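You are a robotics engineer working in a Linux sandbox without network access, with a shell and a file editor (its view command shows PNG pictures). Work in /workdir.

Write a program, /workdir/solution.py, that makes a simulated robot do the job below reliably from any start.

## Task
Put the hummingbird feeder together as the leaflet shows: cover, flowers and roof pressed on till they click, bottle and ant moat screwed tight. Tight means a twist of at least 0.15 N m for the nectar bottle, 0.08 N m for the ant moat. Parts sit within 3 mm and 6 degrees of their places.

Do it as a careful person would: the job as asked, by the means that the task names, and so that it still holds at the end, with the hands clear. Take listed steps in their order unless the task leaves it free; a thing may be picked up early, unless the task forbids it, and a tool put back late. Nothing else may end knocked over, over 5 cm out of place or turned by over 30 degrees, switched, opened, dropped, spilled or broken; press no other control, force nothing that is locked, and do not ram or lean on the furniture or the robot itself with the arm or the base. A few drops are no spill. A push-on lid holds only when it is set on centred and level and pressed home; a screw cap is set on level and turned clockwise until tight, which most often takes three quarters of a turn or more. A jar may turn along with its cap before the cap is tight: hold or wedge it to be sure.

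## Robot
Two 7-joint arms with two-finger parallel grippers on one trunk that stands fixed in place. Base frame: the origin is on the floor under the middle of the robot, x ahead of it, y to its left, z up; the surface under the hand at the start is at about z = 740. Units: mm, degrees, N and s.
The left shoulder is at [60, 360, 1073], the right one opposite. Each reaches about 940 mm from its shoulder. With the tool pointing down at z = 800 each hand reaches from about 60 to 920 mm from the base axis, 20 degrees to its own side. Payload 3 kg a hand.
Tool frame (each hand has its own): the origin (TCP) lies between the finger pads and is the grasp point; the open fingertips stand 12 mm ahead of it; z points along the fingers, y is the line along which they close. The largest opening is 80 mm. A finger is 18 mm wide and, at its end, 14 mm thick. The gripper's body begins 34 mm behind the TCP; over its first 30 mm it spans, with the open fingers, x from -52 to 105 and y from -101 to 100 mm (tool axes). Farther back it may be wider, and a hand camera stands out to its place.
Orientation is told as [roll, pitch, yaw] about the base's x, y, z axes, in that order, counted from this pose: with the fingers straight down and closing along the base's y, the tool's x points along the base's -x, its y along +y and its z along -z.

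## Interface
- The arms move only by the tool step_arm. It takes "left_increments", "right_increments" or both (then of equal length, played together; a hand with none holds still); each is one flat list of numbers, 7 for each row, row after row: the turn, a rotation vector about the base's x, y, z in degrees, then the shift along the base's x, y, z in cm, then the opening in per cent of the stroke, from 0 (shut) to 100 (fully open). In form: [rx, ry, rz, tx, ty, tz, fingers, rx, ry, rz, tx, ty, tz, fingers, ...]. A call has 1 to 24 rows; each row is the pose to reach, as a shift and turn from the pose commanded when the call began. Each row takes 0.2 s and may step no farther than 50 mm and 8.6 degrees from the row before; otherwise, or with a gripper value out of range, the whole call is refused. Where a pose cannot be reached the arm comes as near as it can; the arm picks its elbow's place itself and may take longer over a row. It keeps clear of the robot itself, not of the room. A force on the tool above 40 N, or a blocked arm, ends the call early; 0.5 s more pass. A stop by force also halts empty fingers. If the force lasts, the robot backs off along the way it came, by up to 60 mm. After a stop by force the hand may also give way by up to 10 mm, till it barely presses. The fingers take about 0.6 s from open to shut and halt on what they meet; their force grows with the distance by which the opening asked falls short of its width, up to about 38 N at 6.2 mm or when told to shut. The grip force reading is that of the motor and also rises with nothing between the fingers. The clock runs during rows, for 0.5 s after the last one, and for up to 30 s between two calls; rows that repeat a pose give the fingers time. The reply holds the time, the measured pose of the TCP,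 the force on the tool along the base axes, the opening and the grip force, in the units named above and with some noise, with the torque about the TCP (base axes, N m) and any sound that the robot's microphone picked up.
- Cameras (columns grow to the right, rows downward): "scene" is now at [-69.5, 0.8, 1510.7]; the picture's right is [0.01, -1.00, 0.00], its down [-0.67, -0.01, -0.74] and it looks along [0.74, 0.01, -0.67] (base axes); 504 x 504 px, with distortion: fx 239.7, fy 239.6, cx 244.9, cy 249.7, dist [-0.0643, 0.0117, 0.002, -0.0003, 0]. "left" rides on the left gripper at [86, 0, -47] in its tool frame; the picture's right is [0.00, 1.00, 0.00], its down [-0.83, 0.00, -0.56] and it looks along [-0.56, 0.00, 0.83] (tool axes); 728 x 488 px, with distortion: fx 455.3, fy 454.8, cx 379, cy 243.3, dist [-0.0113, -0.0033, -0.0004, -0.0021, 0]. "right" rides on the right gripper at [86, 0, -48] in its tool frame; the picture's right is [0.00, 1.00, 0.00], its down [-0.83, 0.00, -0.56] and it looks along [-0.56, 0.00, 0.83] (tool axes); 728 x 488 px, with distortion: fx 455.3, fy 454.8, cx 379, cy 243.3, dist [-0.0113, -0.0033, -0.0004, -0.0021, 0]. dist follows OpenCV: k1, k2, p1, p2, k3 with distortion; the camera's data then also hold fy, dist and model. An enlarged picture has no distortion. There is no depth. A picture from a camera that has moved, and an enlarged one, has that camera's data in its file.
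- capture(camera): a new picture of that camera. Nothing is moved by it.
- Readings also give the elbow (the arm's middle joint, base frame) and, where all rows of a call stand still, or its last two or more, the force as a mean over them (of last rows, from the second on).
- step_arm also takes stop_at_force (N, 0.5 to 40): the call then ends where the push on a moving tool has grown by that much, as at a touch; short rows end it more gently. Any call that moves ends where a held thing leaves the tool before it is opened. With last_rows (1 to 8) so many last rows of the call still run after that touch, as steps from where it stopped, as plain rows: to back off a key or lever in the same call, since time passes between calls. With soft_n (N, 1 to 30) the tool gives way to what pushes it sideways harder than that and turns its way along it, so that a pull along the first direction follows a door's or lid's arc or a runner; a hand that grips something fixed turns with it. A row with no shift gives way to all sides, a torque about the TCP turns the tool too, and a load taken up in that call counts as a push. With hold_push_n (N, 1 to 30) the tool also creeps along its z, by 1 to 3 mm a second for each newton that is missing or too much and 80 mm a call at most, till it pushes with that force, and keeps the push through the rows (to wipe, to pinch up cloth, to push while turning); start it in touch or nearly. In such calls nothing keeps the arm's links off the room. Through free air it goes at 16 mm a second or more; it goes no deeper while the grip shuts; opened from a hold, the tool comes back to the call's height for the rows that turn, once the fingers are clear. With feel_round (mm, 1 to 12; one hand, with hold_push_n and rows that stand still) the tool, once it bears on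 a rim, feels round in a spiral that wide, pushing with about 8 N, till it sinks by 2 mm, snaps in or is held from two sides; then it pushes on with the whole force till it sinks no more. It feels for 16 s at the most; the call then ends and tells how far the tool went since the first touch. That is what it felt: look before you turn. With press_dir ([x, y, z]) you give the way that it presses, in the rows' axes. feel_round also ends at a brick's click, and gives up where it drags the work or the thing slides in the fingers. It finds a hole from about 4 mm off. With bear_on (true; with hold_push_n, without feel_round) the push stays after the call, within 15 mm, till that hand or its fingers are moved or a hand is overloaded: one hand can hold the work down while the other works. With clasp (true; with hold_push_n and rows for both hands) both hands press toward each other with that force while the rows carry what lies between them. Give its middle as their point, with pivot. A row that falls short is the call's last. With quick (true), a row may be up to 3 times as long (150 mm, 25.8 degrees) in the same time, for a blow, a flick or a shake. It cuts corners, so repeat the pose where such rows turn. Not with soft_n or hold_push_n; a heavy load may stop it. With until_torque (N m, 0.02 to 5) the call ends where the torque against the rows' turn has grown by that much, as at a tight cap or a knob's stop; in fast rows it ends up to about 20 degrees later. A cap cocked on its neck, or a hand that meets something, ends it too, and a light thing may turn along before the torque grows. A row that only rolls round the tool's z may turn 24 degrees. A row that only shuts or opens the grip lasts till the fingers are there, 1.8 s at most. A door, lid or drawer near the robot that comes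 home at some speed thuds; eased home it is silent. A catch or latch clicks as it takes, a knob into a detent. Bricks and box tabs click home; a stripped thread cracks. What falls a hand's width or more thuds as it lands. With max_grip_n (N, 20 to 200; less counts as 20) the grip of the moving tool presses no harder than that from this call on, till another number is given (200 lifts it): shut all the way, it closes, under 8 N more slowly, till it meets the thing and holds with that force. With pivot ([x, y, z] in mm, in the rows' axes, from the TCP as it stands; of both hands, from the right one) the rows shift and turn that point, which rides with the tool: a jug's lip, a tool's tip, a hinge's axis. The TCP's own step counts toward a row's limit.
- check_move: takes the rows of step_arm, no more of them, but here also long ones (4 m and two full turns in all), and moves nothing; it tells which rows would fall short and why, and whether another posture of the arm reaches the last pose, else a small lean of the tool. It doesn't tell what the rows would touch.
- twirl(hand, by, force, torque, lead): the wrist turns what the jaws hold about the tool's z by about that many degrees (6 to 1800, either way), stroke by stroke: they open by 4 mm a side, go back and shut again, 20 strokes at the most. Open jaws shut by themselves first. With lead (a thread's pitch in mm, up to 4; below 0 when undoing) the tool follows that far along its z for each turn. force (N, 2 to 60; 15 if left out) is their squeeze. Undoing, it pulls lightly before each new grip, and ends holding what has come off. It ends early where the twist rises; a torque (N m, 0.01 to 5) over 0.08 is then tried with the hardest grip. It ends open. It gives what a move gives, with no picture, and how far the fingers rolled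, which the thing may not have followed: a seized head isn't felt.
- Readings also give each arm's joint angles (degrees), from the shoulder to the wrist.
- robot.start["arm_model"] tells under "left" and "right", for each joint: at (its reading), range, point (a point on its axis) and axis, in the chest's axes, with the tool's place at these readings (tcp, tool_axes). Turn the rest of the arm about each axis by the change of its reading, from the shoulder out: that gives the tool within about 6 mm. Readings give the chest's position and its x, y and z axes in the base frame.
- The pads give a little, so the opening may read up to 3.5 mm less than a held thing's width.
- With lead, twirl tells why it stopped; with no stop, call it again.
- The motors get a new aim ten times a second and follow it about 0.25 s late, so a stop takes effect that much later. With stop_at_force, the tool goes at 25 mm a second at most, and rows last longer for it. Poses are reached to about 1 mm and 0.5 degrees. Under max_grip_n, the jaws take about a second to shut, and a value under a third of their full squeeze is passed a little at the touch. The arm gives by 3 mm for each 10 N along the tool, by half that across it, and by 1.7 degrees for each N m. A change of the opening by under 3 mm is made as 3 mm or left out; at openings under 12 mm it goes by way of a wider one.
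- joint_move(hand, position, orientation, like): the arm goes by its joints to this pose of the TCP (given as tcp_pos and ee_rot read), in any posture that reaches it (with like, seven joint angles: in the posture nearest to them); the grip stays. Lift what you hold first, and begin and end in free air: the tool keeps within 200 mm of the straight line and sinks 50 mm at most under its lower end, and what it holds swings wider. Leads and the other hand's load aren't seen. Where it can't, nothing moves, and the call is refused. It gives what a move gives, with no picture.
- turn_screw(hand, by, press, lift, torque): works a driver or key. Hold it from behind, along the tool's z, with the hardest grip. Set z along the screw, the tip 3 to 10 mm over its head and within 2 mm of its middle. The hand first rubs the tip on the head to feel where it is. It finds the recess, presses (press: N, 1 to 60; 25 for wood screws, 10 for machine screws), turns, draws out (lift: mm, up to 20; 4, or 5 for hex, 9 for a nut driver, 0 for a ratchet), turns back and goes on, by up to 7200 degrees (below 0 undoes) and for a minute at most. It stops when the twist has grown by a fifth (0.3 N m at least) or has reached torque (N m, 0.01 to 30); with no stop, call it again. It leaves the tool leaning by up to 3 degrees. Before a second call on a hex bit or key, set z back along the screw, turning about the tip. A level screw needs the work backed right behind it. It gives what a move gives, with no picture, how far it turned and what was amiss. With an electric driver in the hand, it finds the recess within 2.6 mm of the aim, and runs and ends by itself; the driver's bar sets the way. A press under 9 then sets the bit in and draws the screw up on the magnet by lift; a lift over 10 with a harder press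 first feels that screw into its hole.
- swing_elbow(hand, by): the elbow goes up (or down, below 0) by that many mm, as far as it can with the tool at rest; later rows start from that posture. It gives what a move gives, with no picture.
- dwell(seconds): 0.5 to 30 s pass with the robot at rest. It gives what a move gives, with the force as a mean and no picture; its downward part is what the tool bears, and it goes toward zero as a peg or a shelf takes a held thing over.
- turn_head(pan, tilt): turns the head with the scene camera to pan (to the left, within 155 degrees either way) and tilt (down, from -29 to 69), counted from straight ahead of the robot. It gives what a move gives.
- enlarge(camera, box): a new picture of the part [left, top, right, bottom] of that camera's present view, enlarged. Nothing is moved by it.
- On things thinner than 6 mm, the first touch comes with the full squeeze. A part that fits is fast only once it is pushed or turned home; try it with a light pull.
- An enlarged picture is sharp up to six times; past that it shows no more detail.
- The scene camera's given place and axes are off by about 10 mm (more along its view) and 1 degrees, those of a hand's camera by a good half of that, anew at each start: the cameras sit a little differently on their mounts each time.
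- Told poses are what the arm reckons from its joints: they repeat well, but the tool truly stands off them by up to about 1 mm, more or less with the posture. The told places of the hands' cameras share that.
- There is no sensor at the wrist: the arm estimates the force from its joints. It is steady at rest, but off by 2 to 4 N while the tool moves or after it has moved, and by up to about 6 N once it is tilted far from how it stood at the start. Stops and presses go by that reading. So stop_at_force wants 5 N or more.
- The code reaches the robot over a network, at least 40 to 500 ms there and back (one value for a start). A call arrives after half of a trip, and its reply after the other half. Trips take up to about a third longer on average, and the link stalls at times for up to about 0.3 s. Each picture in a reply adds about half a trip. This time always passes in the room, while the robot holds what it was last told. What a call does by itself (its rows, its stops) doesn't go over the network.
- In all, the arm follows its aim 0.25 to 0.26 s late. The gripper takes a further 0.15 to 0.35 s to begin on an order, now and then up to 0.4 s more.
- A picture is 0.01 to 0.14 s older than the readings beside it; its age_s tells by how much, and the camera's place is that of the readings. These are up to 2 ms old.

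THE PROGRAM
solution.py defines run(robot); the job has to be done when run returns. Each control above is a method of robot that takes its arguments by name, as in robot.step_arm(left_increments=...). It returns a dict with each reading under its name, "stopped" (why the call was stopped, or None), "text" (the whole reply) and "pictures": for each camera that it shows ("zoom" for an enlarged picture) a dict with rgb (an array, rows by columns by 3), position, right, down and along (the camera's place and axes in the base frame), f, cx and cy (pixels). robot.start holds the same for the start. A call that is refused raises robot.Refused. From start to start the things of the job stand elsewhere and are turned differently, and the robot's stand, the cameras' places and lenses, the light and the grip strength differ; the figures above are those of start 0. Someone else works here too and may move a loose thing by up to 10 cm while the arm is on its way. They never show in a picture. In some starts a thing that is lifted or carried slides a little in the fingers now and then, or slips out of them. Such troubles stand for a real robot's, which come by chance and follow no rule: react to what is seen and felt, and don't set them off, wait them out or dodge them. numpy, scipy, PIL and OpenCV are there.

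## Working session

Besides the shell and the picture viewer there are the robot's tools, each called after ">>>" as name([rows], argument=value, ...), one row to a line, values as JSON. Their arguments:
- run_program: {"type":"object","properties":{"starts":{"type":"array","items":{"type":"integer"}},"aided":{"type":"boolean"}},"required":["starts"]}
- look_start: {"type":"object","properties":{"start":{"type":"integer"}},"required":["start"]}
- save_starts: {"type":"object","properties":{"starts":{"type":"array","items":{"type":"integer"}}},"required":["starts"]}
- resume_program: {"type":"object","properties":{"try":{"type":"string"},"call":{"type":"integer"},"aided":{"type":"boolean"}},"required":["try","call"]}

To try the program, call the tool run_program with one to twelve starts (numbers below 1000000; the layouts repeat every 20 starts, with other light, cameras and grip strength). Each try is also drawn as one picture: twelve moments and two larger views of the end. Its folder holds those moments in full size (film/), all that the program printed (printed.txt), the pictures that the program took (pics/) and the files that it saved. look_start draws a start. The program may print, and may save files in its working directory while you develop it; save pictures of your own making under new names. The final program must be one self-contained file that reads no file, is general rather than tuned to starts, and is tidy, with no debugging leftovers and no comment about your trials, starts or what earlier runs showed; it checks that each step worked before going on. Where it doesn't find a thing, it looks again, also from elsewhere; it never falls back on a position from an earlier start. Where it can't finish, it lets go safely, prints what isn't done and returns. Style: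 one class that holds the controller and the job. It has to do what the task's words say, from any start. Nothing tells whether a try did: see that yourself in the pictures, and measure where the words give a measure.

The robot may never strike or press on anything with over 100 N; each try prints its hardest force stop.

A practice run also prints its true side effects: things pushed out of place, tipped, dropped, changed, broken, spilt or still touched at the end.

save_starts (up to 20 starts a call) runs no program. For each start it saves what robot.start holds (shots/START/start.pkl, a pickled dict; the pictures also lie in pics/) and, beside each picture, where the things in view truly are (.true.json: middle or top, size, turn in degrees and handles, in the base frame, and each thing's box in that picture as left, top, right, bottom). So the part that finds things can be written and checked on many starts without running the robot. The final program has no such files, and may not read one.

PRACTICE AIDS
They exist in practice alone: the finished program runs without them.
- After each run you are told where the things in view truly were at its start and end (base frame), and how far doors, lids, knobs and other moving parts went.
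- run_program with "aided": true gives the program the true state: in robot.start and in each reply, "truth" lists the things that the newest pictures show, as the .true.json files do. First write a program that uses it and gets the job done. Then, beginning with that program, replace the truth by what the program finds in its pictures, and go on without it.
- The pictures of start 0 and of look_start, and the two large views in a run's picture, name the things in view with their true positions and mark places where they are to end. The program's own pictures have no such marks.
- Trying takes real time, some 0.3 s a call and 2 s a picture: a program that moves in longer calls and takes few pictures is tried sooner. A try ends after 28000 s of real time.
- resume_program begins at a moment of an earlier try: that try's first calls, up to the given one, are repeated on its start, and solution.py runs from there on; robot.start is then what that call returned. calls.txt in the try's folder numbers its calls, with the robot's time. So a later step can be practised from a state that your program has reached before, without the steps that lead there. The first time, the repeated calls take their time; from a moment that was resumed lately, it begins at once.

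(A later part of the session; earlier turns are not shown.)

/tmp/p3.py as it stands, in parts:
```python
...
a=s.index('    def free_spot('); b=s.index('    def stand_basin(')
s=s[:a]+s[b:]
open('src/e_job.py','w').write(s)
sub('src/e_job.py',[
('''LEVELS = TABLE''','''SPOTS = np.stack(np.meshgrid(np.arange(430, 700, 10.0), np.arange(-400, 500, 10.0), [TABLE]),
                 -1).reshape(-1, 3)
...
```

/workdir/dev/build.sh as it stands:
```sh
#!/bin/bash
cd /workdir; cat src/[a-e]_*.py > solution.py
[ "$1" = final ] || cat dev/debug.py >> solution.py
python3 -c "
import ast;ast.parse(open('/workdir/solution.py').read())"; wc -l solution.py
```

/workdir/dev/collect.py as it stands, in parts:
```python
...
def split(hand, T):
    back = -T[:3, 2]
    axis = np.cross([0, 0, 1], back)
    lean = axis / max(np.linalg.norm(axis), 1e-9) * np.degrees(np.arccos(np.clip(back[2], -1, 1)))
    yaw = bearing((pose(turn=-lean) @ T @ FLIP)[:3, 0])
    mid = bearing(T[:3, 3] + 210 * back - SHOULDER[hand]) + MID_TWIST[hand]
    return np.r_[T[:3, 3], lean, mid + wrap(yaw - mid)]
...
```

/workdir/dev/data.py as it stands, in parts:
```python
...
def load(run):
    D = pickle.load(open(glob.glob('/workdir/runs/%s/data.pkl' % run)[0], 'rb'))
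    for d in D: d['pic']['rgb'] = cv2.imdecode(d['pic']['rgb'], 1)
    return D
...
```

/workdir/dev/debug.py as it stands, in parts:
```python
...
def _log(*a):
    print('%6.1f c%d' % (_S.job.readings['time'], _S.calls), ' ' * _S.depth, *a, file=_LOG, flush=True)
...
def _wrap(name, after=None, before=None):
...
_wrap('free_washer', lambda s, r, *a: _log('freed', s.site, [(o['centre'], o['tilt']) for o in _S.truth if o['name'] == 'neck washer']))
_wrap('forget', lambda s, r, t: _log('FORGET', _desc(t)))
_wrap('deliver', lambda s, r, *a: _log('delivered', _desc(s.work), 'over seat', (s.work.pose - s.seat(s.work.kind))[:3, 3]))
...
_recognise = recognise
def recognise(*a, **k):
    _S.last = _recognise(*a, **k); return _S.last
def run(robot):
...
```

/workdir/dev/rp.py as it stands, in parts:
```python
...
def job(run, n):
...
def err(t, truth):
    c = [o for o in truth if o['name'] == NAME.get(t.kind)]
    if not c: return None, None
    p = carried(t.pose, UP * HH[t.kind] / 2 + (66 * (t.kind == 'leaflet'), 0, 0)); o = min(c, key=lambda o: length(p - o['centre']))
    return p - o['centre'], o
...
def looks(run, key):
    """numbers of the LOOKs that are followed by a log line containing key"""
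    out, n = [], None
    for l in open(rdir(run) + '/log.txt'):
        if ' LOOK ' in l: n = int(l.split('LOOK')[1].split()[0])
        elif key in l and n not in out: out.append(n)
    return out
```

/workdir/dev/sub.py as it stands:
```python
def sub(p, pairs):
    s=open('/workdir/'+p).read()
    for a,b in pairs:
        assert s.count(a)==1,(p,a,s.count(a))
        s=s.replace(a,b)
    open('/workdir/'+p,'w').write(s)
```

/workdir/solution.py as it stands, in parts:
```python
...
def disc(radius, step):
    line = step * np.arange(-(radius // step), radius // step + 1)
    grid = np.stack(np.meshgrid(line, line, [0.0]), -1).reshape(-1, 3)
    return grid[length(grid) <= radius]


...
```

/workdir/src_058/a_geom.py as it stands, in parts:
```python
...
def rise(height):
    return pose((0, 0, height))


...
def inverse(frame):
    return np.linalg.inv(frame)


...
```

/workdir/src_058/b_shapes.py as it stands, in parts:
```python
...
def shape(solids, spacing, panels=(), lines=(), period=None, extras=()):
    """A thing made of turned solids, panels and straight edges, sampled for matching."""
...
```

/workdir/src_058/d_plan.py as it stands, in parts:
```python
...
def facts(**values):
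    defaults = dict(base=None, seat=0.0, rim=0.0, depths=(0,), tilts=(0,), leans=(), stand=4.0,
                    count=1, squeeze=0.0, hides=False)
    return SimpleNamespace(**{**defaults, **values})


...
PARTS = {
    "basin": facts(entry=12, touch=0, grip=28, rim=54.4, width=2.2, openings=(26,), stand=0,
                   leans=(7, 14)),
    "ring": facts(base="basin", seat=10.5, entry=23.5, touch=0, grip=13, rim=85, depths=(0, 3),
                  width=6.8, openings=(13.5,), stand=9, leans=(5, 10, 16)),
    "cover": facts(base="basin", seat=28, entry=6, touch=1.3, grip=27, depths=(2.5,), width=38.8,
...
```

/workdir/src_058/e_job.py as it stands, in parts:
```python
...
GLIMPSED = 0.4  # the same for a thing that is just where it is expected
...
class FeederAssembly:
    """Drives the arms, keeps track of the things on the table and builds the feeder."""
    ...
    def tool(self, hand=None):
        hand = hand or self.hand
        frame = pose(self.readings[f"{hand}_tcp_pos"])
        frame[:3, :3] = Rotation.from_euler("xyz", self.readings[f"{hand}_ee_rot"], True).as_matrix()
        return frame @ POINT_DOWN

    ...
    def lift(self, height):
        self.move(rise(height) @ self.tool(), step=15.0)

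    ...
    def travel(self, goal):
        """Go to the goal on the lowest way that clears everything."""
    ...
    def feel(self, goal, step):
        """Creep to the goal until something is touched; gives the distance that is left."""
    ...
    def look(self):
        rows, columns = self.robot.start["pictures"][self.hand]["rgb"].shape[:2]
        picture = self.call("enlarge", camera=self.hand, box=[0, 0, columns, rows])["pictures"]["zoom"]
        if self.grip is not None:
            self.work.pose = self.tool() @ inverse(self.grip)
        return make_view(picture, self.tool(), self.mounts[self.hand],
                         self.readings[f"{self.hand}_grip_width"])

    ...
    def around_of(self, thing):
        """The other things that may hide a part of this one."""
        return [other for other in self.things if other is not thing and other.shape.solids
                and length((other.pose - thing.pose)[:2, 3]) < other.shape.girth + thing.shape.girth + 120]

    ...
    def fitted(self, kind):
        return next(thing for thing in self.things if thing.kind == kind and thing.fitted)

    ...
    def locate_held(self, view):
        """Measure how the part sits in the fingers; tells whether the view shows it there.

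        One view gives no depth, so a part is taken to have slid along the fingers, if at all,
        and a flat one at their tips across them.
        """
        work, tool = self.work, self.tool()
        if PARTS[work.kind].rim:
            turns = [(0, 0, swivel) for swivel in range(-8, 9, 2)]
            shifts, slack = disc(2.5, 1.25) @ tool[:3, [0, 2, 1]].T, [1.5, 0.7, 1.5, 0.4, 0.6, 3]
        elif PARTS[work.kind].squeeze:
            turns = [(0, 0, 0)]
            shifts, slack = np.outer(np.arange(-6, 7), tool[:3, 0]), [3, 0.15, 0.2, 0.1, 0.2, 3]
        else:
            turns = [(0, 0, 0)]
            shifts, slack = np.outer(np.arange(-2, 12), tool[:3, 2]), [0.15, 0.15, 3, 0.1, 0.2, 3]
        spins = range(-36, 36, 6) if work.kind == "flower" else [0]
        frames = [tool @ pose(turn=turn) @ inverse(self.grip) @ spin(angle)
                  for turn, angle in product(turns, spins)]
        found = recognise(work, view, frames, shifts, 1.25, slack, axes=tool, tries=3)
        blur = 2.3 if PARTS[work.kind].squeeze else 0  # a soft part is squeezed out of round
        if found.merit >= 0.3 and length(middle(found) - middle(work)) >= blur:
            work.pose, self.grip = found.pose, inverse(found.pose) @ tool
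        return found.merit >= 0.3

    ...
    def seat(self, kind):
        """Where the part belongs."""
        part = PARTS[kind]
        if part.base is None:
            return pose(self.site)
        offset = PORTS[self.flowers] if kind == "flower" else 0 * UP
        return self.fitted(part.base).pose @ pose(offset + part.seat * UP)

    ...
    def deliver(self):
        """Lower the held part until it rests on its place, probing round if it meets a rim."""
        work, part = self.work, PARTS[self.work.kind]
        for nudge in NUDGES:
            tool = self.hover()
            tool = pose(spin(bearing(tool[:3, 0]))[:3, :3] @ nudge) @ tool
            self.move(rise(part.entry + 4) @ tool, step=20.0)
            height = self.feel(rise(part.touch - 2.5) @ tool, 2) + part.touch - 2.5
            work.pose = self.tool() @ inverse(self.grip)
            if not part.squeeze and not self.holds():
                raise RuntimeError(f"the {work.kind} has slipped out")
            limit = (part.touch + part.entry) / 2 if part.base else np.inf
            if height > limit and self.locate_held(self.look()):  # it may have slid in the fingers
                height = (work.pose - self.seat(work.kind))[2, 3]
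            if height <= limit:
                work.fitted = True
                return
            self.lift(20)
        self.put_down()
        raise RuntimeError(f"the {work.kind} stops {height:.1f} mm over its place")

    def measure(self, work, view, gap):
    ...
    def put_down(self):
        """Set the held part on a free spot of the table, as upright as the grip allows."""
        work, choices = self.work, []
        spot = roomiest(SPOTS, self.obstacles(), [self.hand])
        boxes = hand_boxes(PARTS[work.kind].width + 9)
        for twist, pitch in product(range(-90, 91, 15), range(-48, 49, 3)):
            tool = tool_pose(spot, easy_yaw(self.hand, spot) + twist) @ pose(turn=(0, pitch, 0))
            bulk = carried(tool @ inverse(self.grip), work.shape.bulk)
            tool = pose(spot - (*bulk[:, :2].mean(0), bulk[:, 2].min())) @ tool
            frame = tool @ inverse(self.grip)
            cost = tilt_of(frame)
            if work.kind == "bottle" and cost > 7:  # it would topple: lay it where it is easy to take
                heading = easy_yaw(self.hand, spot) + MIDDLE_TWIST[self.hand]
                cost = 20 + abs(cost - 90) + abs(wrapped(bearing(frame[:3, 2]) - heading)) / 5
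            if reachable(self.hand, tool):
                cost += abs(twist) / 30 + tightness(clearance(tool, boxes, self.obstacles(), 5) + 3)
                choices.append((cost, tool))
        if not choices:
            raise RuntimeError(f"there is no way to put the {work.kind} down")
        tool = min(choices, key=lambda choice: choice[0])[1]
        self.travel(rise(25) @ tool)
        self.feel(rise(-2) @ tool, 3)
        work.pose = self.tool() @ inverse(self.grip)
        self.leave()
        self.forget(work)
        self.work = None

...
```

View /workdir/pics/a.png

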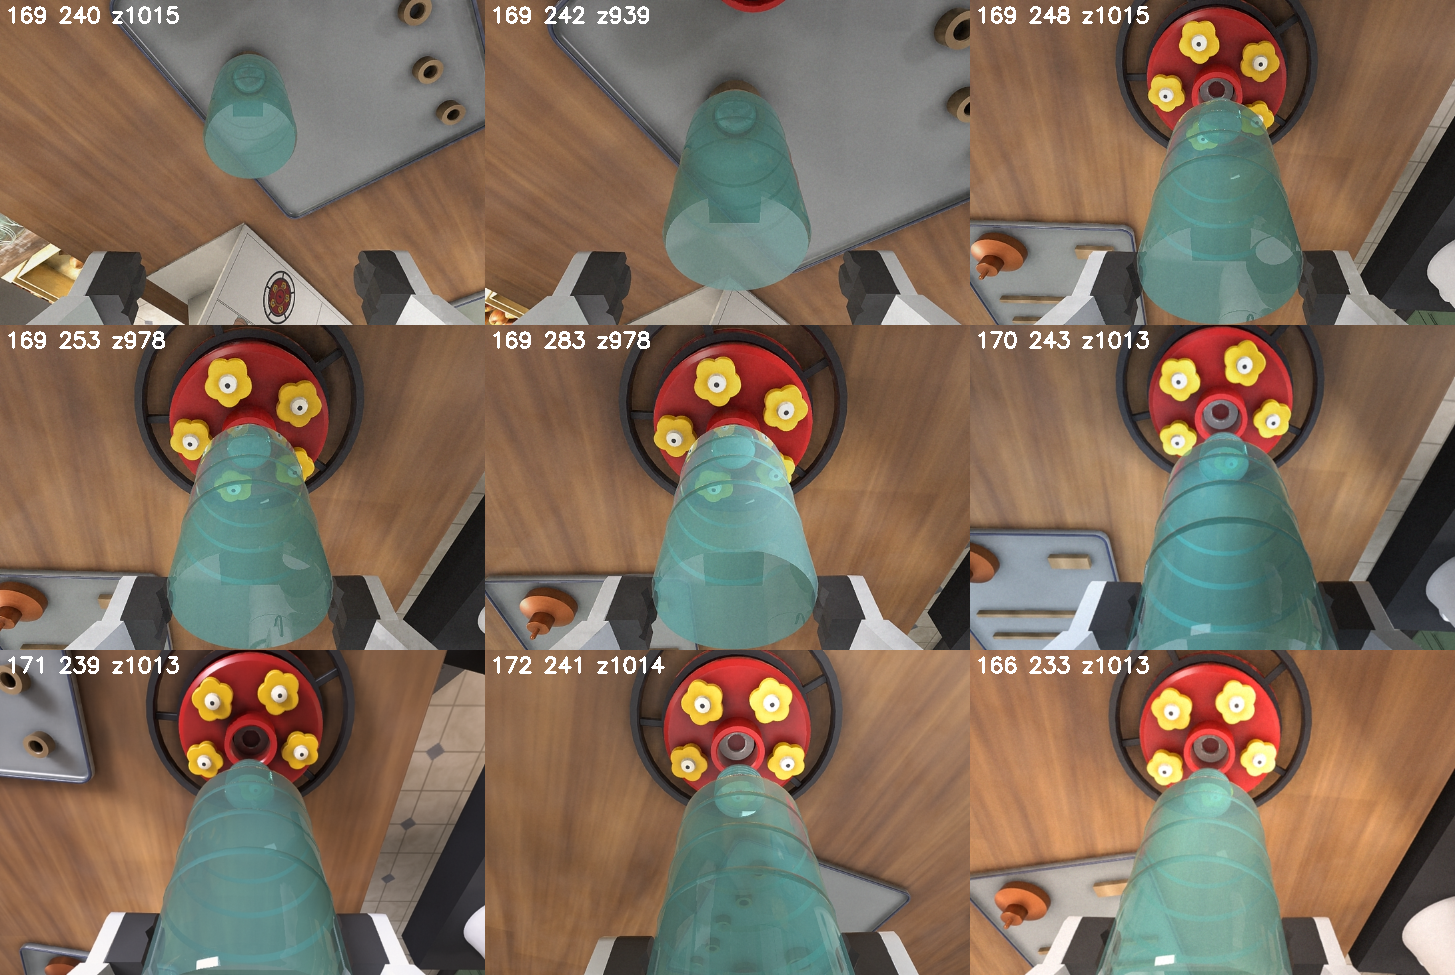

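```bash
cd /workdir && python3 - <<'E'
exec(open('dev/sub.py').read())
sub('src/e_job.py',[
("""            turns = [(0, 0, 0)]
            shifts, slack = np.outer(np.arange(-2, 12), tool[:3, 2]), [0.15, 0.15, 3, 0.1, 0.2, 3]
""","""            turns, farthest = [(0, 0, 0)], 12 + work.shape.height / 8
            shifts, slack = np.outer(np.arange(-2, farthest), tool[:3, 2]), [0.15, 0.15, 3, 0.1, 0.2, 3]
"""),
])
E
cat > /tmp/t.py <<'E'
exec(open('/workdir/dev/rp.py').read())
from multiprocessing import Pool
_r=recognise
def recognise(*a,**k):
    global last
    last=_r(*a,**k); return last
def one(a):
    run,n=a
    j,v=job(run,n); w=j.work
    if w is None or j.grip is None or w.kind in('ring','washer','basin'): return None
    out=[]
    for off in (0,10,20) if w.kind=='bottle' else (0,8):
        j,v=job(run,n); w=j.work
        j.grip=j.grip@rise(off); w.pose=v.tool@inverse(j.grip)   # believed higher than it is
        r=j.locate_held(v); e,o=err(w,v.truth)
        out.append('%s m%.2f ez%+.1f'%('ok' if r else 'NO',last.merit,e[2] if e is not None else 99))
    return w.kind,run,n,out
jobs=[(r,n) for r in ['051_%d'%s for s in range(139,151)]+['052_148'] for n in looks(r,' held ')]
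res=[r for r in Pool(6).map(one,jobs) if r]
for r in sorted(res):
    if r[0]=='bottle' or any('NO' in o or abs(float(o.split('ez')[1]))>2.5 for o in r[3]): print(*r)
print(len(res))
E
nproc; time python3 /tmp/t.py
```

```text
2
bottle 051_139 55 ['ok m0.77 ez+99.0', 'ok m0.77 ez+99.0', 'ok m0.77 ez+99.0']
bottle 051_140 54 ['ok m0.72 ez+99.0', 'ok m0.76 ez+99.0', 'ok m0.76 ez+99.0']
bottle 051_141 53 ['ok m0.78 ez+99.0', 'ok m0.78 ez+99.0', 'ok m0.78 ez+99.0']
bottle 051_142 56 ['ok m0.81 ez+99.0', 'ok m0.81 ez+99.0', 'ok m0.81 ez+99.0']
bottle 051_143 57 ['ok m0.84 ez+99.0', 'ok m0.82 ez+99.0', 'ok m0.82 ez+99.0']
bottle 051_144 54 ['ok m0.92 ez+99.0', 'ok m0.91 ez+99.0', 'ok m0.92 ez+99.0']
bottle 051_145 68 ['ok m0.75 ez+99.0', 'ok m0.75 ez+99.0', 'ok m0.75 ez+99.0']
bottle 051_146 68 ['ok m0.80 ez+99.0', 'ok m0.80 ez+99.0', 'ok m0.80 ez+99.0']
bottle 051_147 53 ['ok m0.76 ez+99.0', 'ok m0.76 ez+99.0', 'ok m0.76 ez+99.0']
bottle 051_148 73 ['ok m0.76 ez+99.0', 'ok m0.76 ez+99.0', 'ok m0.76 ez+99.0']
bottle 051_149 55 ['ok m0.81 ez+99.0', 'ok m0.75 ez+99.0', 'ok m0.77 ez+99.0']
bottle 051_150 54 ['ok m0.88 ez+99.0', 'ok m0.88 ez+99.0', 'ok m0.88 ez+99.0']
bottle 052_148 16 ['ok m0.68 ez+99.0', 'ok m0.72 ez+99.0', 'ok m0.72 ez+99.0']
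cover 051_139 23 ['ok m0.85 ez+99.0', 'ok m0.85 ez+99.0']
cover 051_140 23 ['ok m0.79 ez+99.0', 'ok m0.79 ez+99.0']
cover 051_141 23 ['ok m0.86 ez+99.0', 'ok m0.86 ez+99.0']
cover 051_142 23 ['ok m0.86 ez+99.0', 'ok m0.86 ez+99.0']
cover 051_143 23 ['ok m0.87 ez+99.0', 'ok m0.87 ez+99.0']
cover 051_144 23 ['ok m0.84 ez+99.0', 'ok m0.84 ez+99.0']
cover 051_145 23 ['ok m0.83 ez+99.0', 'ok m0.83 ez+99.0']
cover 051_146 23 ['ok m0.87 ez+99.0', 'ok m0.87 ez+99.0']
cover 051_147 23 ['ok m0.67 ez+99.0', 'ok m0.67 ez+99.0']
cover 051_148 23 ['ok m0.84 ez+99.0', 'ok m0.84 ez+99.0']
cover 051_149 23 ['ok m0.85 ez+99.0', 'ok m0.85 ez+99.0']
cover 051_150 23 ['ok m0.88 ez+99.0', 'ok m0.88 ez+99.0']
flower 051_139 28 ['ok m0.84 ez+99.0', 'ok m0.84 ez+99.0']
flower 051_139 33 ['ok m0.47 ez+99.0', 'ok m0.47 ez+99.0']
flower 051_139 38 ['ok m0.80 ez+99.0', 'ok m0.80 ez+99.0']
flower 051_139 43 ['ok m0.83 ez+99.0', 'ok m0.83 ez+99.0']
flower 051_139 47 ['ok m0.68 ez+99.0', 'ok m0.68 ez+99.0']
flower 051_140 28 ['ok m0.76 ez+99.0', 'ok m0.76 ez+99.0']
flower 051_140 33 ['ok m0.77 ez+99.0', 'ok m0.77 ez+99.0']
flower 051_140 37 ['ok m0.83 ez+99.0', 'ok m0.82 ez+99.0']
flower 051_140 41 ['ok m0.80 ez+99.0', 'ok m0.80 ez+99.0']
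flower 051_140 45 ['ok m0.76 ez+99.0', 'ok m0.77 ez+99.0']
flower 051_141 28 ['ok m0.75 ez+99.0', 'ok m0.75 ez+99.0']
flower 051_141 32 ['ok m0.79 ez+99.0', 'ok m0.78 ez+99.0']
flower 051_141 36 ['ok m0.79 ez+99.0', 'ok m0.79 ez+99.0']
flower 051_141 40 ['ok m0.68 ez+99.0', 'ok m0.68 ez+99.0']
flower 051_141 45 ['ok m0.70 ez+99.0', 'ok m0.70 ez+99.0']
flower 051_142 28 ['ok m0.82 ez+99.0', 'ok m0.82 ez+99.0']
flower 051_142 33 ['ok m0.68 ez+99.0', 'ok m0.67 ez+99.0']
flower 051_142 38 ['ok m0.72 ez+99.0', 'ok m0.72 ez+99.0']
flower 051_142 42 ['ok m0.72 ez+99.0', 'ok m0.72 ez+99.0']
flower 051_142 47 ['ok m0.86 ez+99.0', 'ok m0.86 ez+99.0']
flower 051_143 28 ['ok m0.80 ez+99.0', 'ok m0.80 ez+99.0']
flower 051_143 33 ['ok m0.83 ez+99.0', 'ok m0.83 ez+99.0']
flower 051_143 38 ['ok m0.78 ez+99.0', 'ok m0.78 ez+99.0']
flower 051_143 43 ['ok m0.66 ez+99.0', 'ok m0.66 ez+99.0']
flower 051_143 48 ['ok m0.72 ez+99.0', 'ok m0.72 ez+99.0']
flower 051_144 28 ['ok m0.60 ez+99.0', 'ok m0.61 ez+99.0']
flower 051_144 32 ['ok m0.81 ez+99.0', 'ok m0.81 ez+99.0']
flower 051_144 37 ['ok m0.86 ez+99.0', 'ok m0.86 ez+99.0']
flower 051_144 41 ['ok m0.80 ez+99.0', 'ok m0.80 ez+99.0']
flower 051_144 45 ['ok m0.86 ez+99.0', 'ok m0.86 ez+99.0']
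flower 051_145 28 ['ok m0.43 ez+99.0', 'ok m0.42 ez+99.0']
flower 051_145 32 ['ok m0.75 ez+99.0', 'ok m0.75 ez+99.0']
flower 051_145 40 ['ok m0.60 ez+99.0', 'ok m0.60 ez+99.0']
flower 051_145 45 ['ok m0.68 ez+99.0', 'ok m0.68 ez+99.0']
flower 051_145 59 ['ok m0.63 ez+99.0', 'ok m0.61 ez+99.0']
flower 051_146 28 ['ok m0.82 ez+99.0', 'ok m0.82 ez+99.0']
flower 051_146 35 ['ok m0.81 ez+99.0', 'ok m0.81 ez+99.0']
flower 051_146 40 ['ok m0.67 ez+99.0', 'ok m0.67 ez+99.0']
flower 051_146 45 ['ok m0.84 ez+99.0', 'ok m0.84 ez+99.0']
flower 051_146 56 ['ok m0.86 ez+99.0', 'ok m0.86 ez+99.0']
flower 051_147 28 ['ok m0.58 ez+99.0', 'ok m0.58 ez+99.0']
flower 051_147 32 ['ok m0.66 ez+99.0', 'ok m0.66 ez+99.0']
flower 051_147 36 ['ok m0.70 ez+99.0', 'ok m0.70 ez+99.0']
flower 051_147 40 ['ok m0.78 ez+99.0', 'ok m0.78 ez+99.0']
flower 051_147 45 ['ok m0.75 ez+99.0', 'ok m0.75 ez+99.0']
flower 051_148 28 ['ok m0.78 ez+99.0', 'ok m0.78 ez+99.0']
flower 051_148 33 ['ok m0.73 ez+99.0', 'ok m0.73 ez+99.0']
flower 051_148 38 ['ok m0.71 ez+99.0', 'ok m0.69 ez+99.0']
flower 051_148 42 ['ok m0.69 ez+99.0', 'ok m0.68 ez+99.0']
flower 051_148 58 ['ok m0.41 ez+99.0', 'ok m0.37 ez+99.0']
flower 051_148 59 ['ok m0.35 ez+99.0', 'ok m0.34 ez+99.0']
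flower 051_148 60 ['ok m0.39 ez+99.0', 'ok m0.36 ez+99.0']
flower 051_148 61 ['ok m0.32 ez+99.0', 'ok m0.32 ez+99.0']
flower 051_148 62 ['ok m0.38 ez+99.0', 'ok m0.38 ez+99.0']
flower 051_149 28 ['ok m0.67 ez+99.0', 'ok m0.67 ez+99.0']
flower 051_149 33 ['ok m0.84 ez+99.0', 'ok m0.83 ez+99.0']
flower 051_149 37 ['ok m0.86 ez+99.0', 'ok m0.86 ez+99.0']
flower 051_149 42 ['ok m0.84 ez+99.0', 'ok m0.83 ez+99.0']
flower 051_149 46 ['ok m0.79 ez+99.0', 'ok m0.78 ez+99.0']
flower 051_150 28 ['ok m0.85 ez+99.0', 'ok m0.85 ez+99.0']
flower 051_150 32 ['ok m0.79 ez+99.0', 'ok m0.79 ez+99.0']
flower 051_150 37 ['ok m0.64 ez+99.0', 'ok m0.64 ez+99.0']
flower 051_150 41 ['ok m0.83 ez+99.0', 'ok m0.83 ez+99.0']
flower 051_150 46 ['ok m0.72 ez+99.0', 'ok m0.73 ez+99.0']
flower 052_148 7 ['ok m0.47 ez+99.0', 'ok m0.46 ez+99.0']
moat 051_139 72 ['ok m0.74 ez+99.0', 'ok m0.74 ez+99.0']
moat 051_140 71 ['ok m0.83 ez+99.0', 'ok m0.83 ez+99.0']
moat 051_141 70 ['ok m0.83 ez+99.0', 'ok m0.83 ez+99.0']
moat 051_142 73 ['ok m0.84 ez+99.0', 'ok m0.84 ez+99.0']
moat 051_143 75 ['ok m0.83 ez+99.0', 'ok m0.83 ez+99.0']
moat 051_144 71 ['ok m0.84 ez+99.0', 'ok m0.84 ez+99.0']
moat 051_145 86 ['ok m0.78 ez+99.0', 'ok m0.78 ez+99.0']
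moat 051_146 85 ['ok m0.85 ez+99.0', 'ok m0.85 ez+99.0']
moat 051_147 70 ['ok m0.78 ez+99.0', 'ok m0.78 ez+99.0']
moat 051_148 91 ['ok m0.81 ez+99.0', 'ok m0.81 ez+99.0']
moat 051_149 73 ['ok m0.80 ez+99.0', 'ok m0.80 ez+99.0']
moat 051_150 71 ['ok m0.83 ez+99.0', 'ok m0.83 ez+99.0']
moat 051_150 72 ['ok m0.81 ez+99.0', 'ok m0.81 ez+99.0']
moat 051_150 73 ['ok m0.84 ez+99.0', 'ok m0.84 ez+99.0']
moat 051_150 74 ['ok m0.83 ez+99.0', 'ok m0.83 ez+99.0']
moat 051_150 75 ['ok m0.81 ez+99.0', 'ok m0.81 ez+99.0']
moat 052_148 33 ['ok m0.81 ez+99.0', 'ok m0.81 ez+99.0']
roof 051_139 67 ['ok m0.79 ez+99.0', 'ok m0.79 ez+99.0']
roof 051_140 66 ['ok m0.81 ez+99.0', 'ok m0.81 ez+99.0']
roof 051_141 65 ['ok m0.86 ez+99.0', 'ok m0.86 ez+99.0']
roof 051_142 68 ['ok m0.86 ez+99.0', 'ok m0.86 ez+99.0']
roof 051_143 70 ['ok m0.84 ez+99.0', 'ok m0.84 ez+99.0']
roof 051_144 66 ['ok m0.66 ez+99.0', 'ok m0.66 ez+99.0']
roof 051_145 81 ['ok m0.84 ez+99.0', 'ok m0.84 ez+99.0']
roof 051_146 80 ['ok m0.88 ez+99.0', 'ok m0.88 ez+99.0']
roof 051_147 65 ['ok m0.67 ez+99.0', 'ok m0.67 ez+99.0']
roof 051_148 86 ['ok m0.86 ez+99.0', 'ok m0.86 ez+99.0']
roof 051_149 68 ['ok m0.86 ez+99.0', 'ok m0.86 ez+99.0']
roof 051_150 66 ['ok m0.88 ez+99.0', 'ok m0.88 ez+99.0']
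roof 052_148 28 ['ok m0.84 ez+99.0', 'ok m0.84 ez+99.0']
120
real	0m23.934s
user	0m46.093s
sys	0m0.920s
```

```bash
cd /workdir && awk '/LOOK 70 /{f=1} /LOOK 77 /{f=0} f' runs/051_start150/log.txt | cut -c1-230
```

```text
 802.3 c369    LOOK 70 right [ 658.8 -235.5  815.6] tw-2 sl0 j7 -53.0 cpu242
 802.3 c369    observe True moat [ 658.8 -235.7  744.7] T0.0 y-0 m0.78
 802.3 c369    plan right moat [ 659.  -235.5  744.9] T0.0 y-0 m0.78 cost5.4 open66 slant0 pitch0 gz36.0 tw-3
 807.3 c371    ARM right {'stop_at_force': 7} [659.2, -235.1, 781.3] [0.0, 0.1, 53.7] F [-1.5, 0.2, 0.9] M [-0.01, -0.27, 0.14] w 65.9 []
 809.1 c372    ARM right {} [659.2, -235.1, 781.3] [0.0, 0.1, 53.8] F [-1.5, 0.1, 0.9] M [-0.01, -0.26, 0.12] w 48.8 []
 813.9 c375     LOOK 71 right [ 444.3  146.1 1032.9] tw0 sl0 j7 -46.0 cpu243
 813.9 c375     held True m0.83 moat [444.3 145.7 995.7] T0.1 y44 m0.78 change [ 0.1  0.2 -0.7] [ 0.2 -0.1 -0.2]
 813.9 c375     feeder True roof [444.5 144.9 905.5] T0.0 y-34 m0.84 merit 0.87
 818.9 c378    ARM right {'stop_at_force': 7} [444.4, 145.6, 987.2] [0.0, 0.3, 98.4] F [-1.6, -1.7, 0.5] M [0.33, -0.32, 0.07] w 48.8 ['stopped in row 7 (right hand): touch']
 820.5 c379    ARM right {'stop_at_force': 7} [444.5, 145.6, 987.1] [0.0, 0.3, 98.4] F [-1.3, -1.6, 0.4] M [0.25, -0.27, 0.1] w 48.8 ['stopped in row 5 (right hand): touch']
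 820.5 c380    LOOK 72 right [444.5 145.6 987.1] tw1 sl0 j7 -46.5 cpu243
 820.5 c380    held True m0.81 moat [444.5 145.1 949.8] T0.1 y44 m0.78 change [-0.   0.  -0.1] [-0.1  0.1 -0.1]
 823.2 c383     LOOK 73 right [ 444.8  145.4 1033.7] tw0 sl0 j7 -45.8 cpu243
 823.2 c383     held True m0.84 moat [444.7 145.1 996.5] T0.1 y43 m0.78 change [0.  0.1 0.1] [ 0.1 -0.1 -0.1]
 823.2 c383     feeder True roof [444.6 144.7 905.5] T0.0 y-34 m0.84 merit 0.88
 828.3 c386    ARM right {'stop_at_force': 7} [444.8, 145.4, 987.0] [0.0, 0.2, 98.4] F [-0.9, -0.6, 0.2] M [0.15, -0.09, 0.25] w 48.8 ['stopped in row 8 (right hand): touch']
 829.9 c387    ARM right {'stop_at_force': 7} [444.7, 145.3, 986.5] [0.0, 0.2, 98.4] F [-0.9, -0.2, -0.3] M [0.11, -0.13, 0.23] w 48.8 ['stopped in row 5 (right hand): touch']
 829.9 c388    LOOK 74 right [444.7 145.3 986.5] tw1 sl0 j7 -46.2 cpu244
 829.9 c388    held True m0.83 moat [444.6 145.  949.4] T0.1 y44 m0.78 change [0.  0.  0.1] [ 0. -0.  0.]
 832.6 c391     LOOK 75 right [ 444.5  144.8 1033.5] tw1 sl1 j7 -45.8 cpu244
 832.6 c391     held True m0.81 moat [444.4 144.3 996.4] T0.2 y44 m0.78 change [0.  0.1 0. ] [ 0.1 -0.   0.1]
 832.6 c391     feeder True roof [444.5 144.8 905.5] T0.0 y-34 m0.84 merit 0.87
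 838.3 c394    ARM right {'stop_at_force': 7} [444.6, 143.8, 979.5] [0.0, 0.7, 98.0] F [-1.5, 0.2, 4.5] M [0.07, -0.1, 0.19] w 48.8 []
 838.3 c394   delivered moat [444.5 143.3 942.4] T0.3 y43 m0.78 over seat [ 0.  -1.5  3. ]
 839.3 c395   ARM right {} [444.5, 142.5, 977.4] [0.0, 0.5, 98.0] F [-1.4, -0.9, -0.3] M [0.24, -0.28, 0.38] w 58.8 []
 844.5 c398   LOOK 76 right [ 444.8  143.3 1028.7] tw90 sl0 j7 -133.1 cpu244
 844.5 c398   feeder True cover [445.  145.8 768.1] T0.0 y-34 m0.90 merit 0.75
 844.5 c398    feeder True roof [445.3 145.4 905.5] T0.0 y-34 m0.84 merit 0.84
 844.5 c398    measure True [ 0.  -0.1  3.2] moat [445.3 145.3 942.7] T0.5 y-34 m0.81
 850.5 c400    ARM right {'stop_at_force': 7} [444.8, 145.4, 979.0] [0.0, 0.1, -172.3] F [-0.9, -2.1, -0.2] M [0.43, -0.32, 0.15] w 65.8 []
 852.4 c401    ARM right {} [444.9, 145.3, 979.0] [-0.1, 0.1, -172.3] F [-1.0, -2.3, -0.1] M [0.44, -0.32, 0.15] w 48.8 []
 853.4 c402   bear 4.199999999999999 d [-0.3 -0.1  0. ] F [-2.4, -2.0, 3.9] M [0.38, -0.37, 0.15] 
 854.4 c403   bear 6.0 d [-0.3 -0.2  0. ] F [-2.1, -1.7, 5.9] M [0.37, -0.36, 0.13] 
 859.2 c404   ARM right {} [444.7, 145.9, 978.4] [-0.1, -0.1, 16.0] F [-1.2, -0.8, 4.3] M [0.34, -0.42, 0.03] w 48.8 []
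 860.0 c405   ARM right {} [444.7, 145.8, 978.4] [0.0, -0.2, 7.8] F [-1.2, 0.3, 3.9] M [0.24, -0.12, 0.22] w 48.8 []
 861.0 c406   bear 0 d [-0.6  0.6  0. ] F [-0.6, 0.0, -0.8] M [0.3, -0.16, 0.22] 
 862.0 c407   ARM right {} [444.7, 146.0, 978.3] [0.0, -0.2, 7.8] F [-1.0, -0.9, -0.7] M [0.31, -0.17, 0.2] w 58.8 []
```

```bash
cd /workdir && python3 - <<'E'
exec(open('dev/sub.py').read())
sub('src/d_plan.py',[("count=1, squeeze=0.0, hides=False)","count=1, squeeze=0.0, hides=False, pitch=0)")])
sub('src/e_job.py',[
("""            if height <= limit:
                work.fitted = True
                return
            self.lift(20)
        self.put_down()
        raise RuntimeError(f"the {work.kind} stops {height:.1f} mm over its place")
""","""            if height <= limit or "snap" in self.sounds or not self.lift_off():
                work.fitted = True
                return
        self.put_down()
        raise RuntimeError(f"the {work.kind} stops {height:.1f} mm over its place")

    def lift_off(self):
        \"\"\"Raise the held part again, unless the feeder comes along because the thread has caught.\"\"\"
        work, part, low = self.work, PARTS[self.work.kind], self.tool()
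        self.lift(16)
        if not part.pitch:
            return True
        base, view = self.fitted(part.base), self.look()
        stays, hangs = (recognise(base, view, [rise(height) @ base.pose], disc(3, 1), 1.2,
                                  [3, 3, 0.5, 1, 1, 4], self.around_of(base)).merit for height in (0, 15))
        if hangs < max(stays, GLIMPSED):
            return True
        self.feel(low, 2)
        work.pose = self.seat(work.kind) @ rise(part.touch)
        return False
"""),
("""        self.travel(rise(25) @ tool)
        self.feel(rise(-2) @ tool, 3)
""","""        self.travel(rise(max((self.tool() - tool)[2, 3], 30)) @ tool)
        self.feel(rise(25) @ tool, 5)  # more may hang from the hand than is known
        self.feel(rise(-2) @ tool, 3)
"""),
])
s=open('dev/debug.py').read()
s=s.replace("_wrap('forget',","_wrap('lift_off', lambda s, r, *a: _log('lift_off', r, 'hangs %.2f' % _S.last.merit, 'stays %.2f' % _S.prev.merit))\n_wrap('forget',")
s=s.replace("    _S.last = _recognise(*a, **k); return _S.last","    _S.prev = getattr(_S, 'last', None); _S.last = _recognise(*a, **k); return _S.last")
open('dev/debug.py','w').write(s)
E
grep -n "=====" runs/051_start140/log.txt | tail -6; cat dev/inject.sh | head -30
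dev/resume.sh 051_start140 $(grep "===== screw_on bottle" runs/051_start140/log.txt | sed 's/.* c\([0-9]*\) .*/\1/')
cat >> solution.py <<'P'

_lh = FeederAssembly.locate_held
_done = set()
def _lh2(self, view):
    k = self.work.kind
    if k not in ('bottle', 'moat'): return _lh(self, view)
    if k not in _done:
        _lh(self, view); _done.add(k); off = 20 if k == 'bottle' else 9
        self.grip = rise(-off) @ self.grip; self.work.pose = self.tool() @ inverse(self.grip); _log('INJECT blind slide', k)
    return False
FeederAssembly.locate_held = _lh2
P
```

```text
196: 348.4 c167  ===== plug_in flower
223: 391.5 c192  ===== lay_in washer
244: 424.9 c210  ===== screw_on bottle
361: 676.8 c330  ===== press_on roof
393: 731.5 c361  ===== screw_on moat
509: 963.7 c481  ===== withdraw
#!/bin/bash
# dev/inject.sh "{start: {kind: height}}" : append drop injections (development only) to solution.py
cd /workdir; python3 - "$1" <<'P' >> solution.py
import sys,pickle
plan=eval(sys.argv[1]); table={}
for s,v in plan.items():
    st=pickle.load(open(f'shots/{s}/start.pkl','rb')); table[tuple(st['left_tcp_pos'])]=v
print('_INJ =',table)
print('''
_fetch = FeederAssembly.fetch
def _fetch2(self, kind):
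    _fetch(self, kind)
    todo = next((v for k, v in _INJ.items() if length(np.subtract(k, self.robot.start['left_tcp_pos'])) < 1), {})
    if kind in todo:
        h, d, a = todo.pop(kind); _log('INJECT drop', kind, h, d, a)
        up = rise(h) @ self.tool(); way = spin(a)[:3, :3] @ unit((self.site - up[:3, 3]) * [1, 1, 0])
        self.move(up, pose(d * way) @ up)
        keep = self.opening[self.hand]
        self.jaws(min(80, PARTS[kind].width + 8)); self.play([self.aim[self.hand]] * 4); self.jaws(keep)
        raise RuntimeError('injected drop')
FeederAssembly.fetch = _fetch2
''')
P
1798 solution.py
```

>>> resume_program(try="051_start140", call=210, aided=true)

```text
start 140: the program ran to its end; ended at 1109 s after 391 calls; force stops 0; side effects: none; picture: runs/059_start140/film.png
truly, at the start (base frame, mm): feeder basin middle [689.0, 187.0, 757.0], turned -169.0 degrees; perch ring middle [701.0, 520.0, 757.0], turned -78.0 degrees; neck washer middle [662.0, 364.0, 754.0], turned -78.0 degrees; feeder cover middle [769.0, -64.0, 762.0], turned -96.0 degrees; feeder flower middle [647.0, -13.0, 759.0], turned -96.0 degrees; feeder flower middle [659.0, -88.0, 756.0], turned 50.0 degrees; feeder flower middle [518.0, -128.0, 752.0], turned -80.0 degrees; feeder flower middle [471.0, -43.0, 752.0], turned -101.0 degrees; feeder flower middle [623.0, -236.0, 759.0], turned -4.0 degrees; nectar bottle middle [772.0, -175.0, 808.0], turned -96.0 degrees; copper roof middle [784.0, 389.0, 769.0], turned -78.0 degrees; ant moat middle [705.0, -238.0, 775.0], turned -96.0 degrees; flower tray middle [716.0, -133.0, 751.0], turned -96.0 degrees
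truly, at the end (base frame, mm): feeder basin middle [494.0, 111.0, 757.0], turned -90.0 degrees; perch ring middle [493.0, 110.0, 756.0], turned 93.0 degrees; neck washer middle [495.0, 110.0, 784.0], turned 61.0 degrees; feeder cover middle [494.0, 111.0, 786.0], turned 163.0 degrees; feeder flower middle [461.0, 134.0, 788.0], turned 165.0 degrees; feeder flower middle [506.0, 149.0, 788.0], turned -131.0 degrees; feeder flower middle [507.0, 73.0, 788.0], turned 176.0 degrees; feeder flower middle [462.0, 87.0, 788.0], turned 49.0 degrees; feeder flower middle [534.0, 112.0, 788.0], turned -53.0 degrees; nectar bottle middle [494.0, 111.0, 851.0], turned 34.0 degrees; copper roof middle [494.0, 111.0, 928.0], turned 17.0 degrees; ant moat middle [494.0, 111.0, 970.0], turned 75.0 degrees; yellow t-shirt middle [660.0, 802.0, 762.0], its own corners (two of the hem, then the upper outer ends) [[683.0, 751.0, 743.0], [654.0, 806.0, 742.0], [722.0, 834.0, 741.0], [545.0, 758.0, 741.0]], the middle of its top edge [625.0, 847.0, 742.0], 22% lying open
Mishap: the moat stops 11.9 mm over its place.
Mishap: the moat is not where it was seen.
The feeder is assembled.
```

```bash
cd /workdir; grep -E "INJECT|lift_off|delivered|RAISE|FORGET|=====|new moat|observe .* moat" runs/059_start140/log.txt | cut -c1-200; awk '/INJECT blind slide bottle/{f=1} /delivered bottle/{f=0} f' runs/059_start140/log.txt | cut -c1-200; grep -B8 "RAISE deliver" runs/059_start140/log.txt | cut -c1-220
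```

```text
 425.0 c0  ===== screw_on bottle
 445.7 c11     INJECT blind slide bottle
 460.0 c21    lift_off False hangs 0.62 stays 0.34
 460.0 c21   delivered bottle [481.3 122.  796. ] T0.0 y4 m0.87 ERR [ 0.3 -1.  -0. ] trueT0 y-60 over seat [ 0. -0.  9.]
 694.8 c140  ===== press_on roof
 725.8 c155   delivered roof [490.7 122.4 905.8] T0.0 y-36 m0.76 ERR [-0.3  0.4 -0.2] trueT0 y-115 over seat [-0.1 -0.2  0.6]
 746.1 c171  ===== screw_on moat
 753.5 c174    observe True moat [ 704.8 -238.5  744.1] T0.0 y0 m0.84 ERR [-0.2 -0.5  0.1] trueT0 y-96
 755.8 c176    observe True moat [ 704.6 -239.   744.6] T0.0 y-0 m0.82 ERR [-0.4 -1.   0.6] trueT0 y-96
 767.1 c182     INJECT blind slide moat
 775.1 c189    lift_off True hangs 0.41 stays 0.79
 784.3 c198    lift_off True hangs 0.41 stays 0.80
 793.2 c207    lift_off True hangs 0.41 stays 0.80
 802.5 c216    lift_off True hangs 0.39 stays 0.80
 811.5 c225    lift_off True hangs 0.43 stays 0.83
 820.9 c234    lift_off True hangs 0.41 stays 0.80
 830.1 c243    lift_off True hangs 0.40 stays 0.77
 839.1 c252    lift_off True hangs 0.28 stays 0.79
 859.8 c260     FORGET moat [ 429.9 -119.7  748.8] T0.4 y24 m0.82 ERR [-0.1 -0.9  8.8] trueT0 y-73
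 859.8 c260    RAISE deliver RuntimeError('the moat stops 11.9 mm over its place')
 863.0 c263    new moat [ 430.4 -119.1  740.7] T0.4 y0 m0.85 ERR [ 0.2 -0.2  0.7] trueT0 y-73
 869.3 c265    observe True moat [ 429.5 -120.3  740.7] T0.0 y-0 m0.84 ERR [-0.5 -1.3  0.7] trueT0 y-73
 872.4 c267    observe False moat [ 429.5 -120.3  740.7] T0.0 y-0 m0.84 ERR [50.5 50.7  0.7] trueT0 y-75
 872.4 c267    FORGET moat [ 429.5 -120.3  740.7] T0.0 y-0 m0.84 ERR [50.5 50.7  0.7] trueT0 y-75
 872.4 c267    RAISE fetch RuntimeError('the moat is not where it was seen')
 877.3 c270    new moat [ 379.5 -171.2  741.8] T0.6 y0 m0.87 ERR [ 0.3 -0.4  1.8] trueT0 y-75
 883.5 c272    observe True moat [ 378.9 -172.3  741. ] T0.0 y0 m0.84 ERR [-0.1 -1.3  1. ] trueT0 y-75
 886.7 c274    observe True moat [ 379.2 -173.1  740.3] T0.0 y0 m0.83 ERR [ 0.2 -2.1  0.3] trueT0 y-75
 903.6 c283   delivered moat [490.4 107.7 942.8] T0.1 y18 m0.83 ERR [ 0.4 -1.4  0.8] trueT0 y-58 over seat [ 0.  -0.2  3.6]
1101.3 c389  ===== withdraw
 445.7 c11     INJECT blind slide bottle
 445.7 c11     feeder True cover [481.2 122.1 768. ] T0.0 y4 m0.86 ERR [ 0.2 -1.  -0. ] trueT0 y-49 merit 0.69
 448.0 c13     LOOK 4 right [481.2 121.5 945.2] tw1 sl0 j7 -25.4 cpu2
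 448.0 c13     feeder True cover [481.3 122.  768. ] T0.0 y4 m0.86 ERR [ 0.3 -1.  -0. ] trueT0 y-49 merit 0.67
 453.4 c16    ARM right {'stop_at_force': 7} [481.4, 122.7, 909.8] [0.2, -0.3, 94.4] F [2.1, 1.1, 0.3] M [-0.11, 0.3, -0.03] w 55.9 ['stopped in row 4 (right hand): touch']
 454.8 c17    ARM right {'stop_at_force': 7} [481.4, 122.1, 909.8] [0.2, -0.3, 94.4] F [1.6, 1.4, 0.3] M [-0.09, 0.26, -0.01] w 55.9 ['stopped in row 4 (right hand): touch']
 454.8 c18    LOOK 5 right [481.4 122.1 909.8] tw1 sl0 j7 -24.1 cpu4
 456.5 c20     LOOK 6 right [481.  121.7 926.2] tw1 sl0 j7 -24.8 cpu4
 460.0 c21     ARM right {'stop_at_force': 7} [481.3, 121.5, 909.9] [0.1, -0.2, 94.4] F [0.6, 0.3, -1.2] M [-0.03, 0.24, 0.1] w 55.9 []
 460.0 c21    lift_off False hangs 0.62 stays 0.34
 839.1 c252    lift_off True hangs 0.28 stays 0.79
 847.6 c254     ARM right {'stop_at_force': 7} [429.3, -120.8, 896.7] [-0.1, -0.2, 78.2] F [1.7, -0.1, 1.0] M [0.04, 0.17, 0.02] w 49.2 []
 852.4 c255     ARM right {'stop_at_force': 7} [430.0, -120.1, 793.9] [-0.1, -0.2, 78.2] F [1.6, 0.6, 0.5] M [-0.1, 0.28, 0.06] w 49.2 []
 853.2 c256     ARM right {'stop_at_force': 7} [429.9, -120.0, 793.2] [-0.1, -0.2, 78.2] F [0.9, 0.7, 1.0] M [-0.06, 0.19, 0.04] w 49.2 []
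 855.5 c257     ARM right {'stop_at_force': 7} [430.7, -119.8, 777.1] [-0.1, -0.2, 78.2] F [-0.2, 1.1, 1.2] M [-0.1, 0.1, -0.03] w 49.2 ['stopped in row 9 (right hand): touch']
 856.8 c258     ARM right {'stop_at_force': 7} [429.8, -120.0, 777.0] [-0.1, -0.2, 78.2] F [0.2, 0.5, 1.2] M [-0.01, 0.18, -0.05] w 49.2 ['stopped in row 3 (right hand): touch']
 858.0 c259     ARM right {} [429.8, -119.9, 777.0] [-0.1, -0.2, 78.2] F [0.2, 0.7, 0.5] M [0.0, 0.15, -0.06] w 59.2 []
 859.8 c260     FORGET moat [ 429.9 -119.7  748.8] T0.4 y24 m0.82 ERR [-0.1 -0.9  8.8] trueT0 y-73
 859.8 c260    RAISE deliver RuntimeError('the moat stops 11.9 mm over its place')
```

```bash
cd /workdir && dev/build.sh final && awk 'length>108{print FILENAME": "FNR": "length}' solution.py; cp -r src src_060; cp solution.py final_060.py; python3 - <<'E'
import glob,json,cv2,numpy as np
ims=[]
def add(f,tag):
    im=cv2.resize(cv2.imread(f),(485,325)); cv2.putText(im,tag,(5,22),0,.7,(255,255,255),2); ims.append(im)
for run in ('058_start162','053_start152','053_start161'):
    add(sorted(glob.glob('/workdir/runs/%s/pics/*_zoom.png'%run))[-1],run[-3:]+' last')
for run in ('058_start166','053_start155','058_start162'):
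  for f in sorted(glob.glob('/workdir/runs/%s/pics/*_zoom.png'%run)):
    im=cv2.imread(f); h=cv2.cvtColor(im[300:440,300:430],cv2.COLOR_BGR2HSV)
    if ((h[...,0]>55)&(h[...,0]<100)&(h[...,1]>40)).mean()>.8 and json.load(open(f[:-3]+'json'))['position'][2]>990: add(f,run[-3:]+' before bottle'); break
ims+=[0*ims[0]]*(-len(ims)%3)
cv2.imwrite('/workdir/pics/a.png',np.vstack([np.hstack(ims[k:k+3]) for k in range(0,len(ims),3)]))
E
```

```text
1677 solution.py
```

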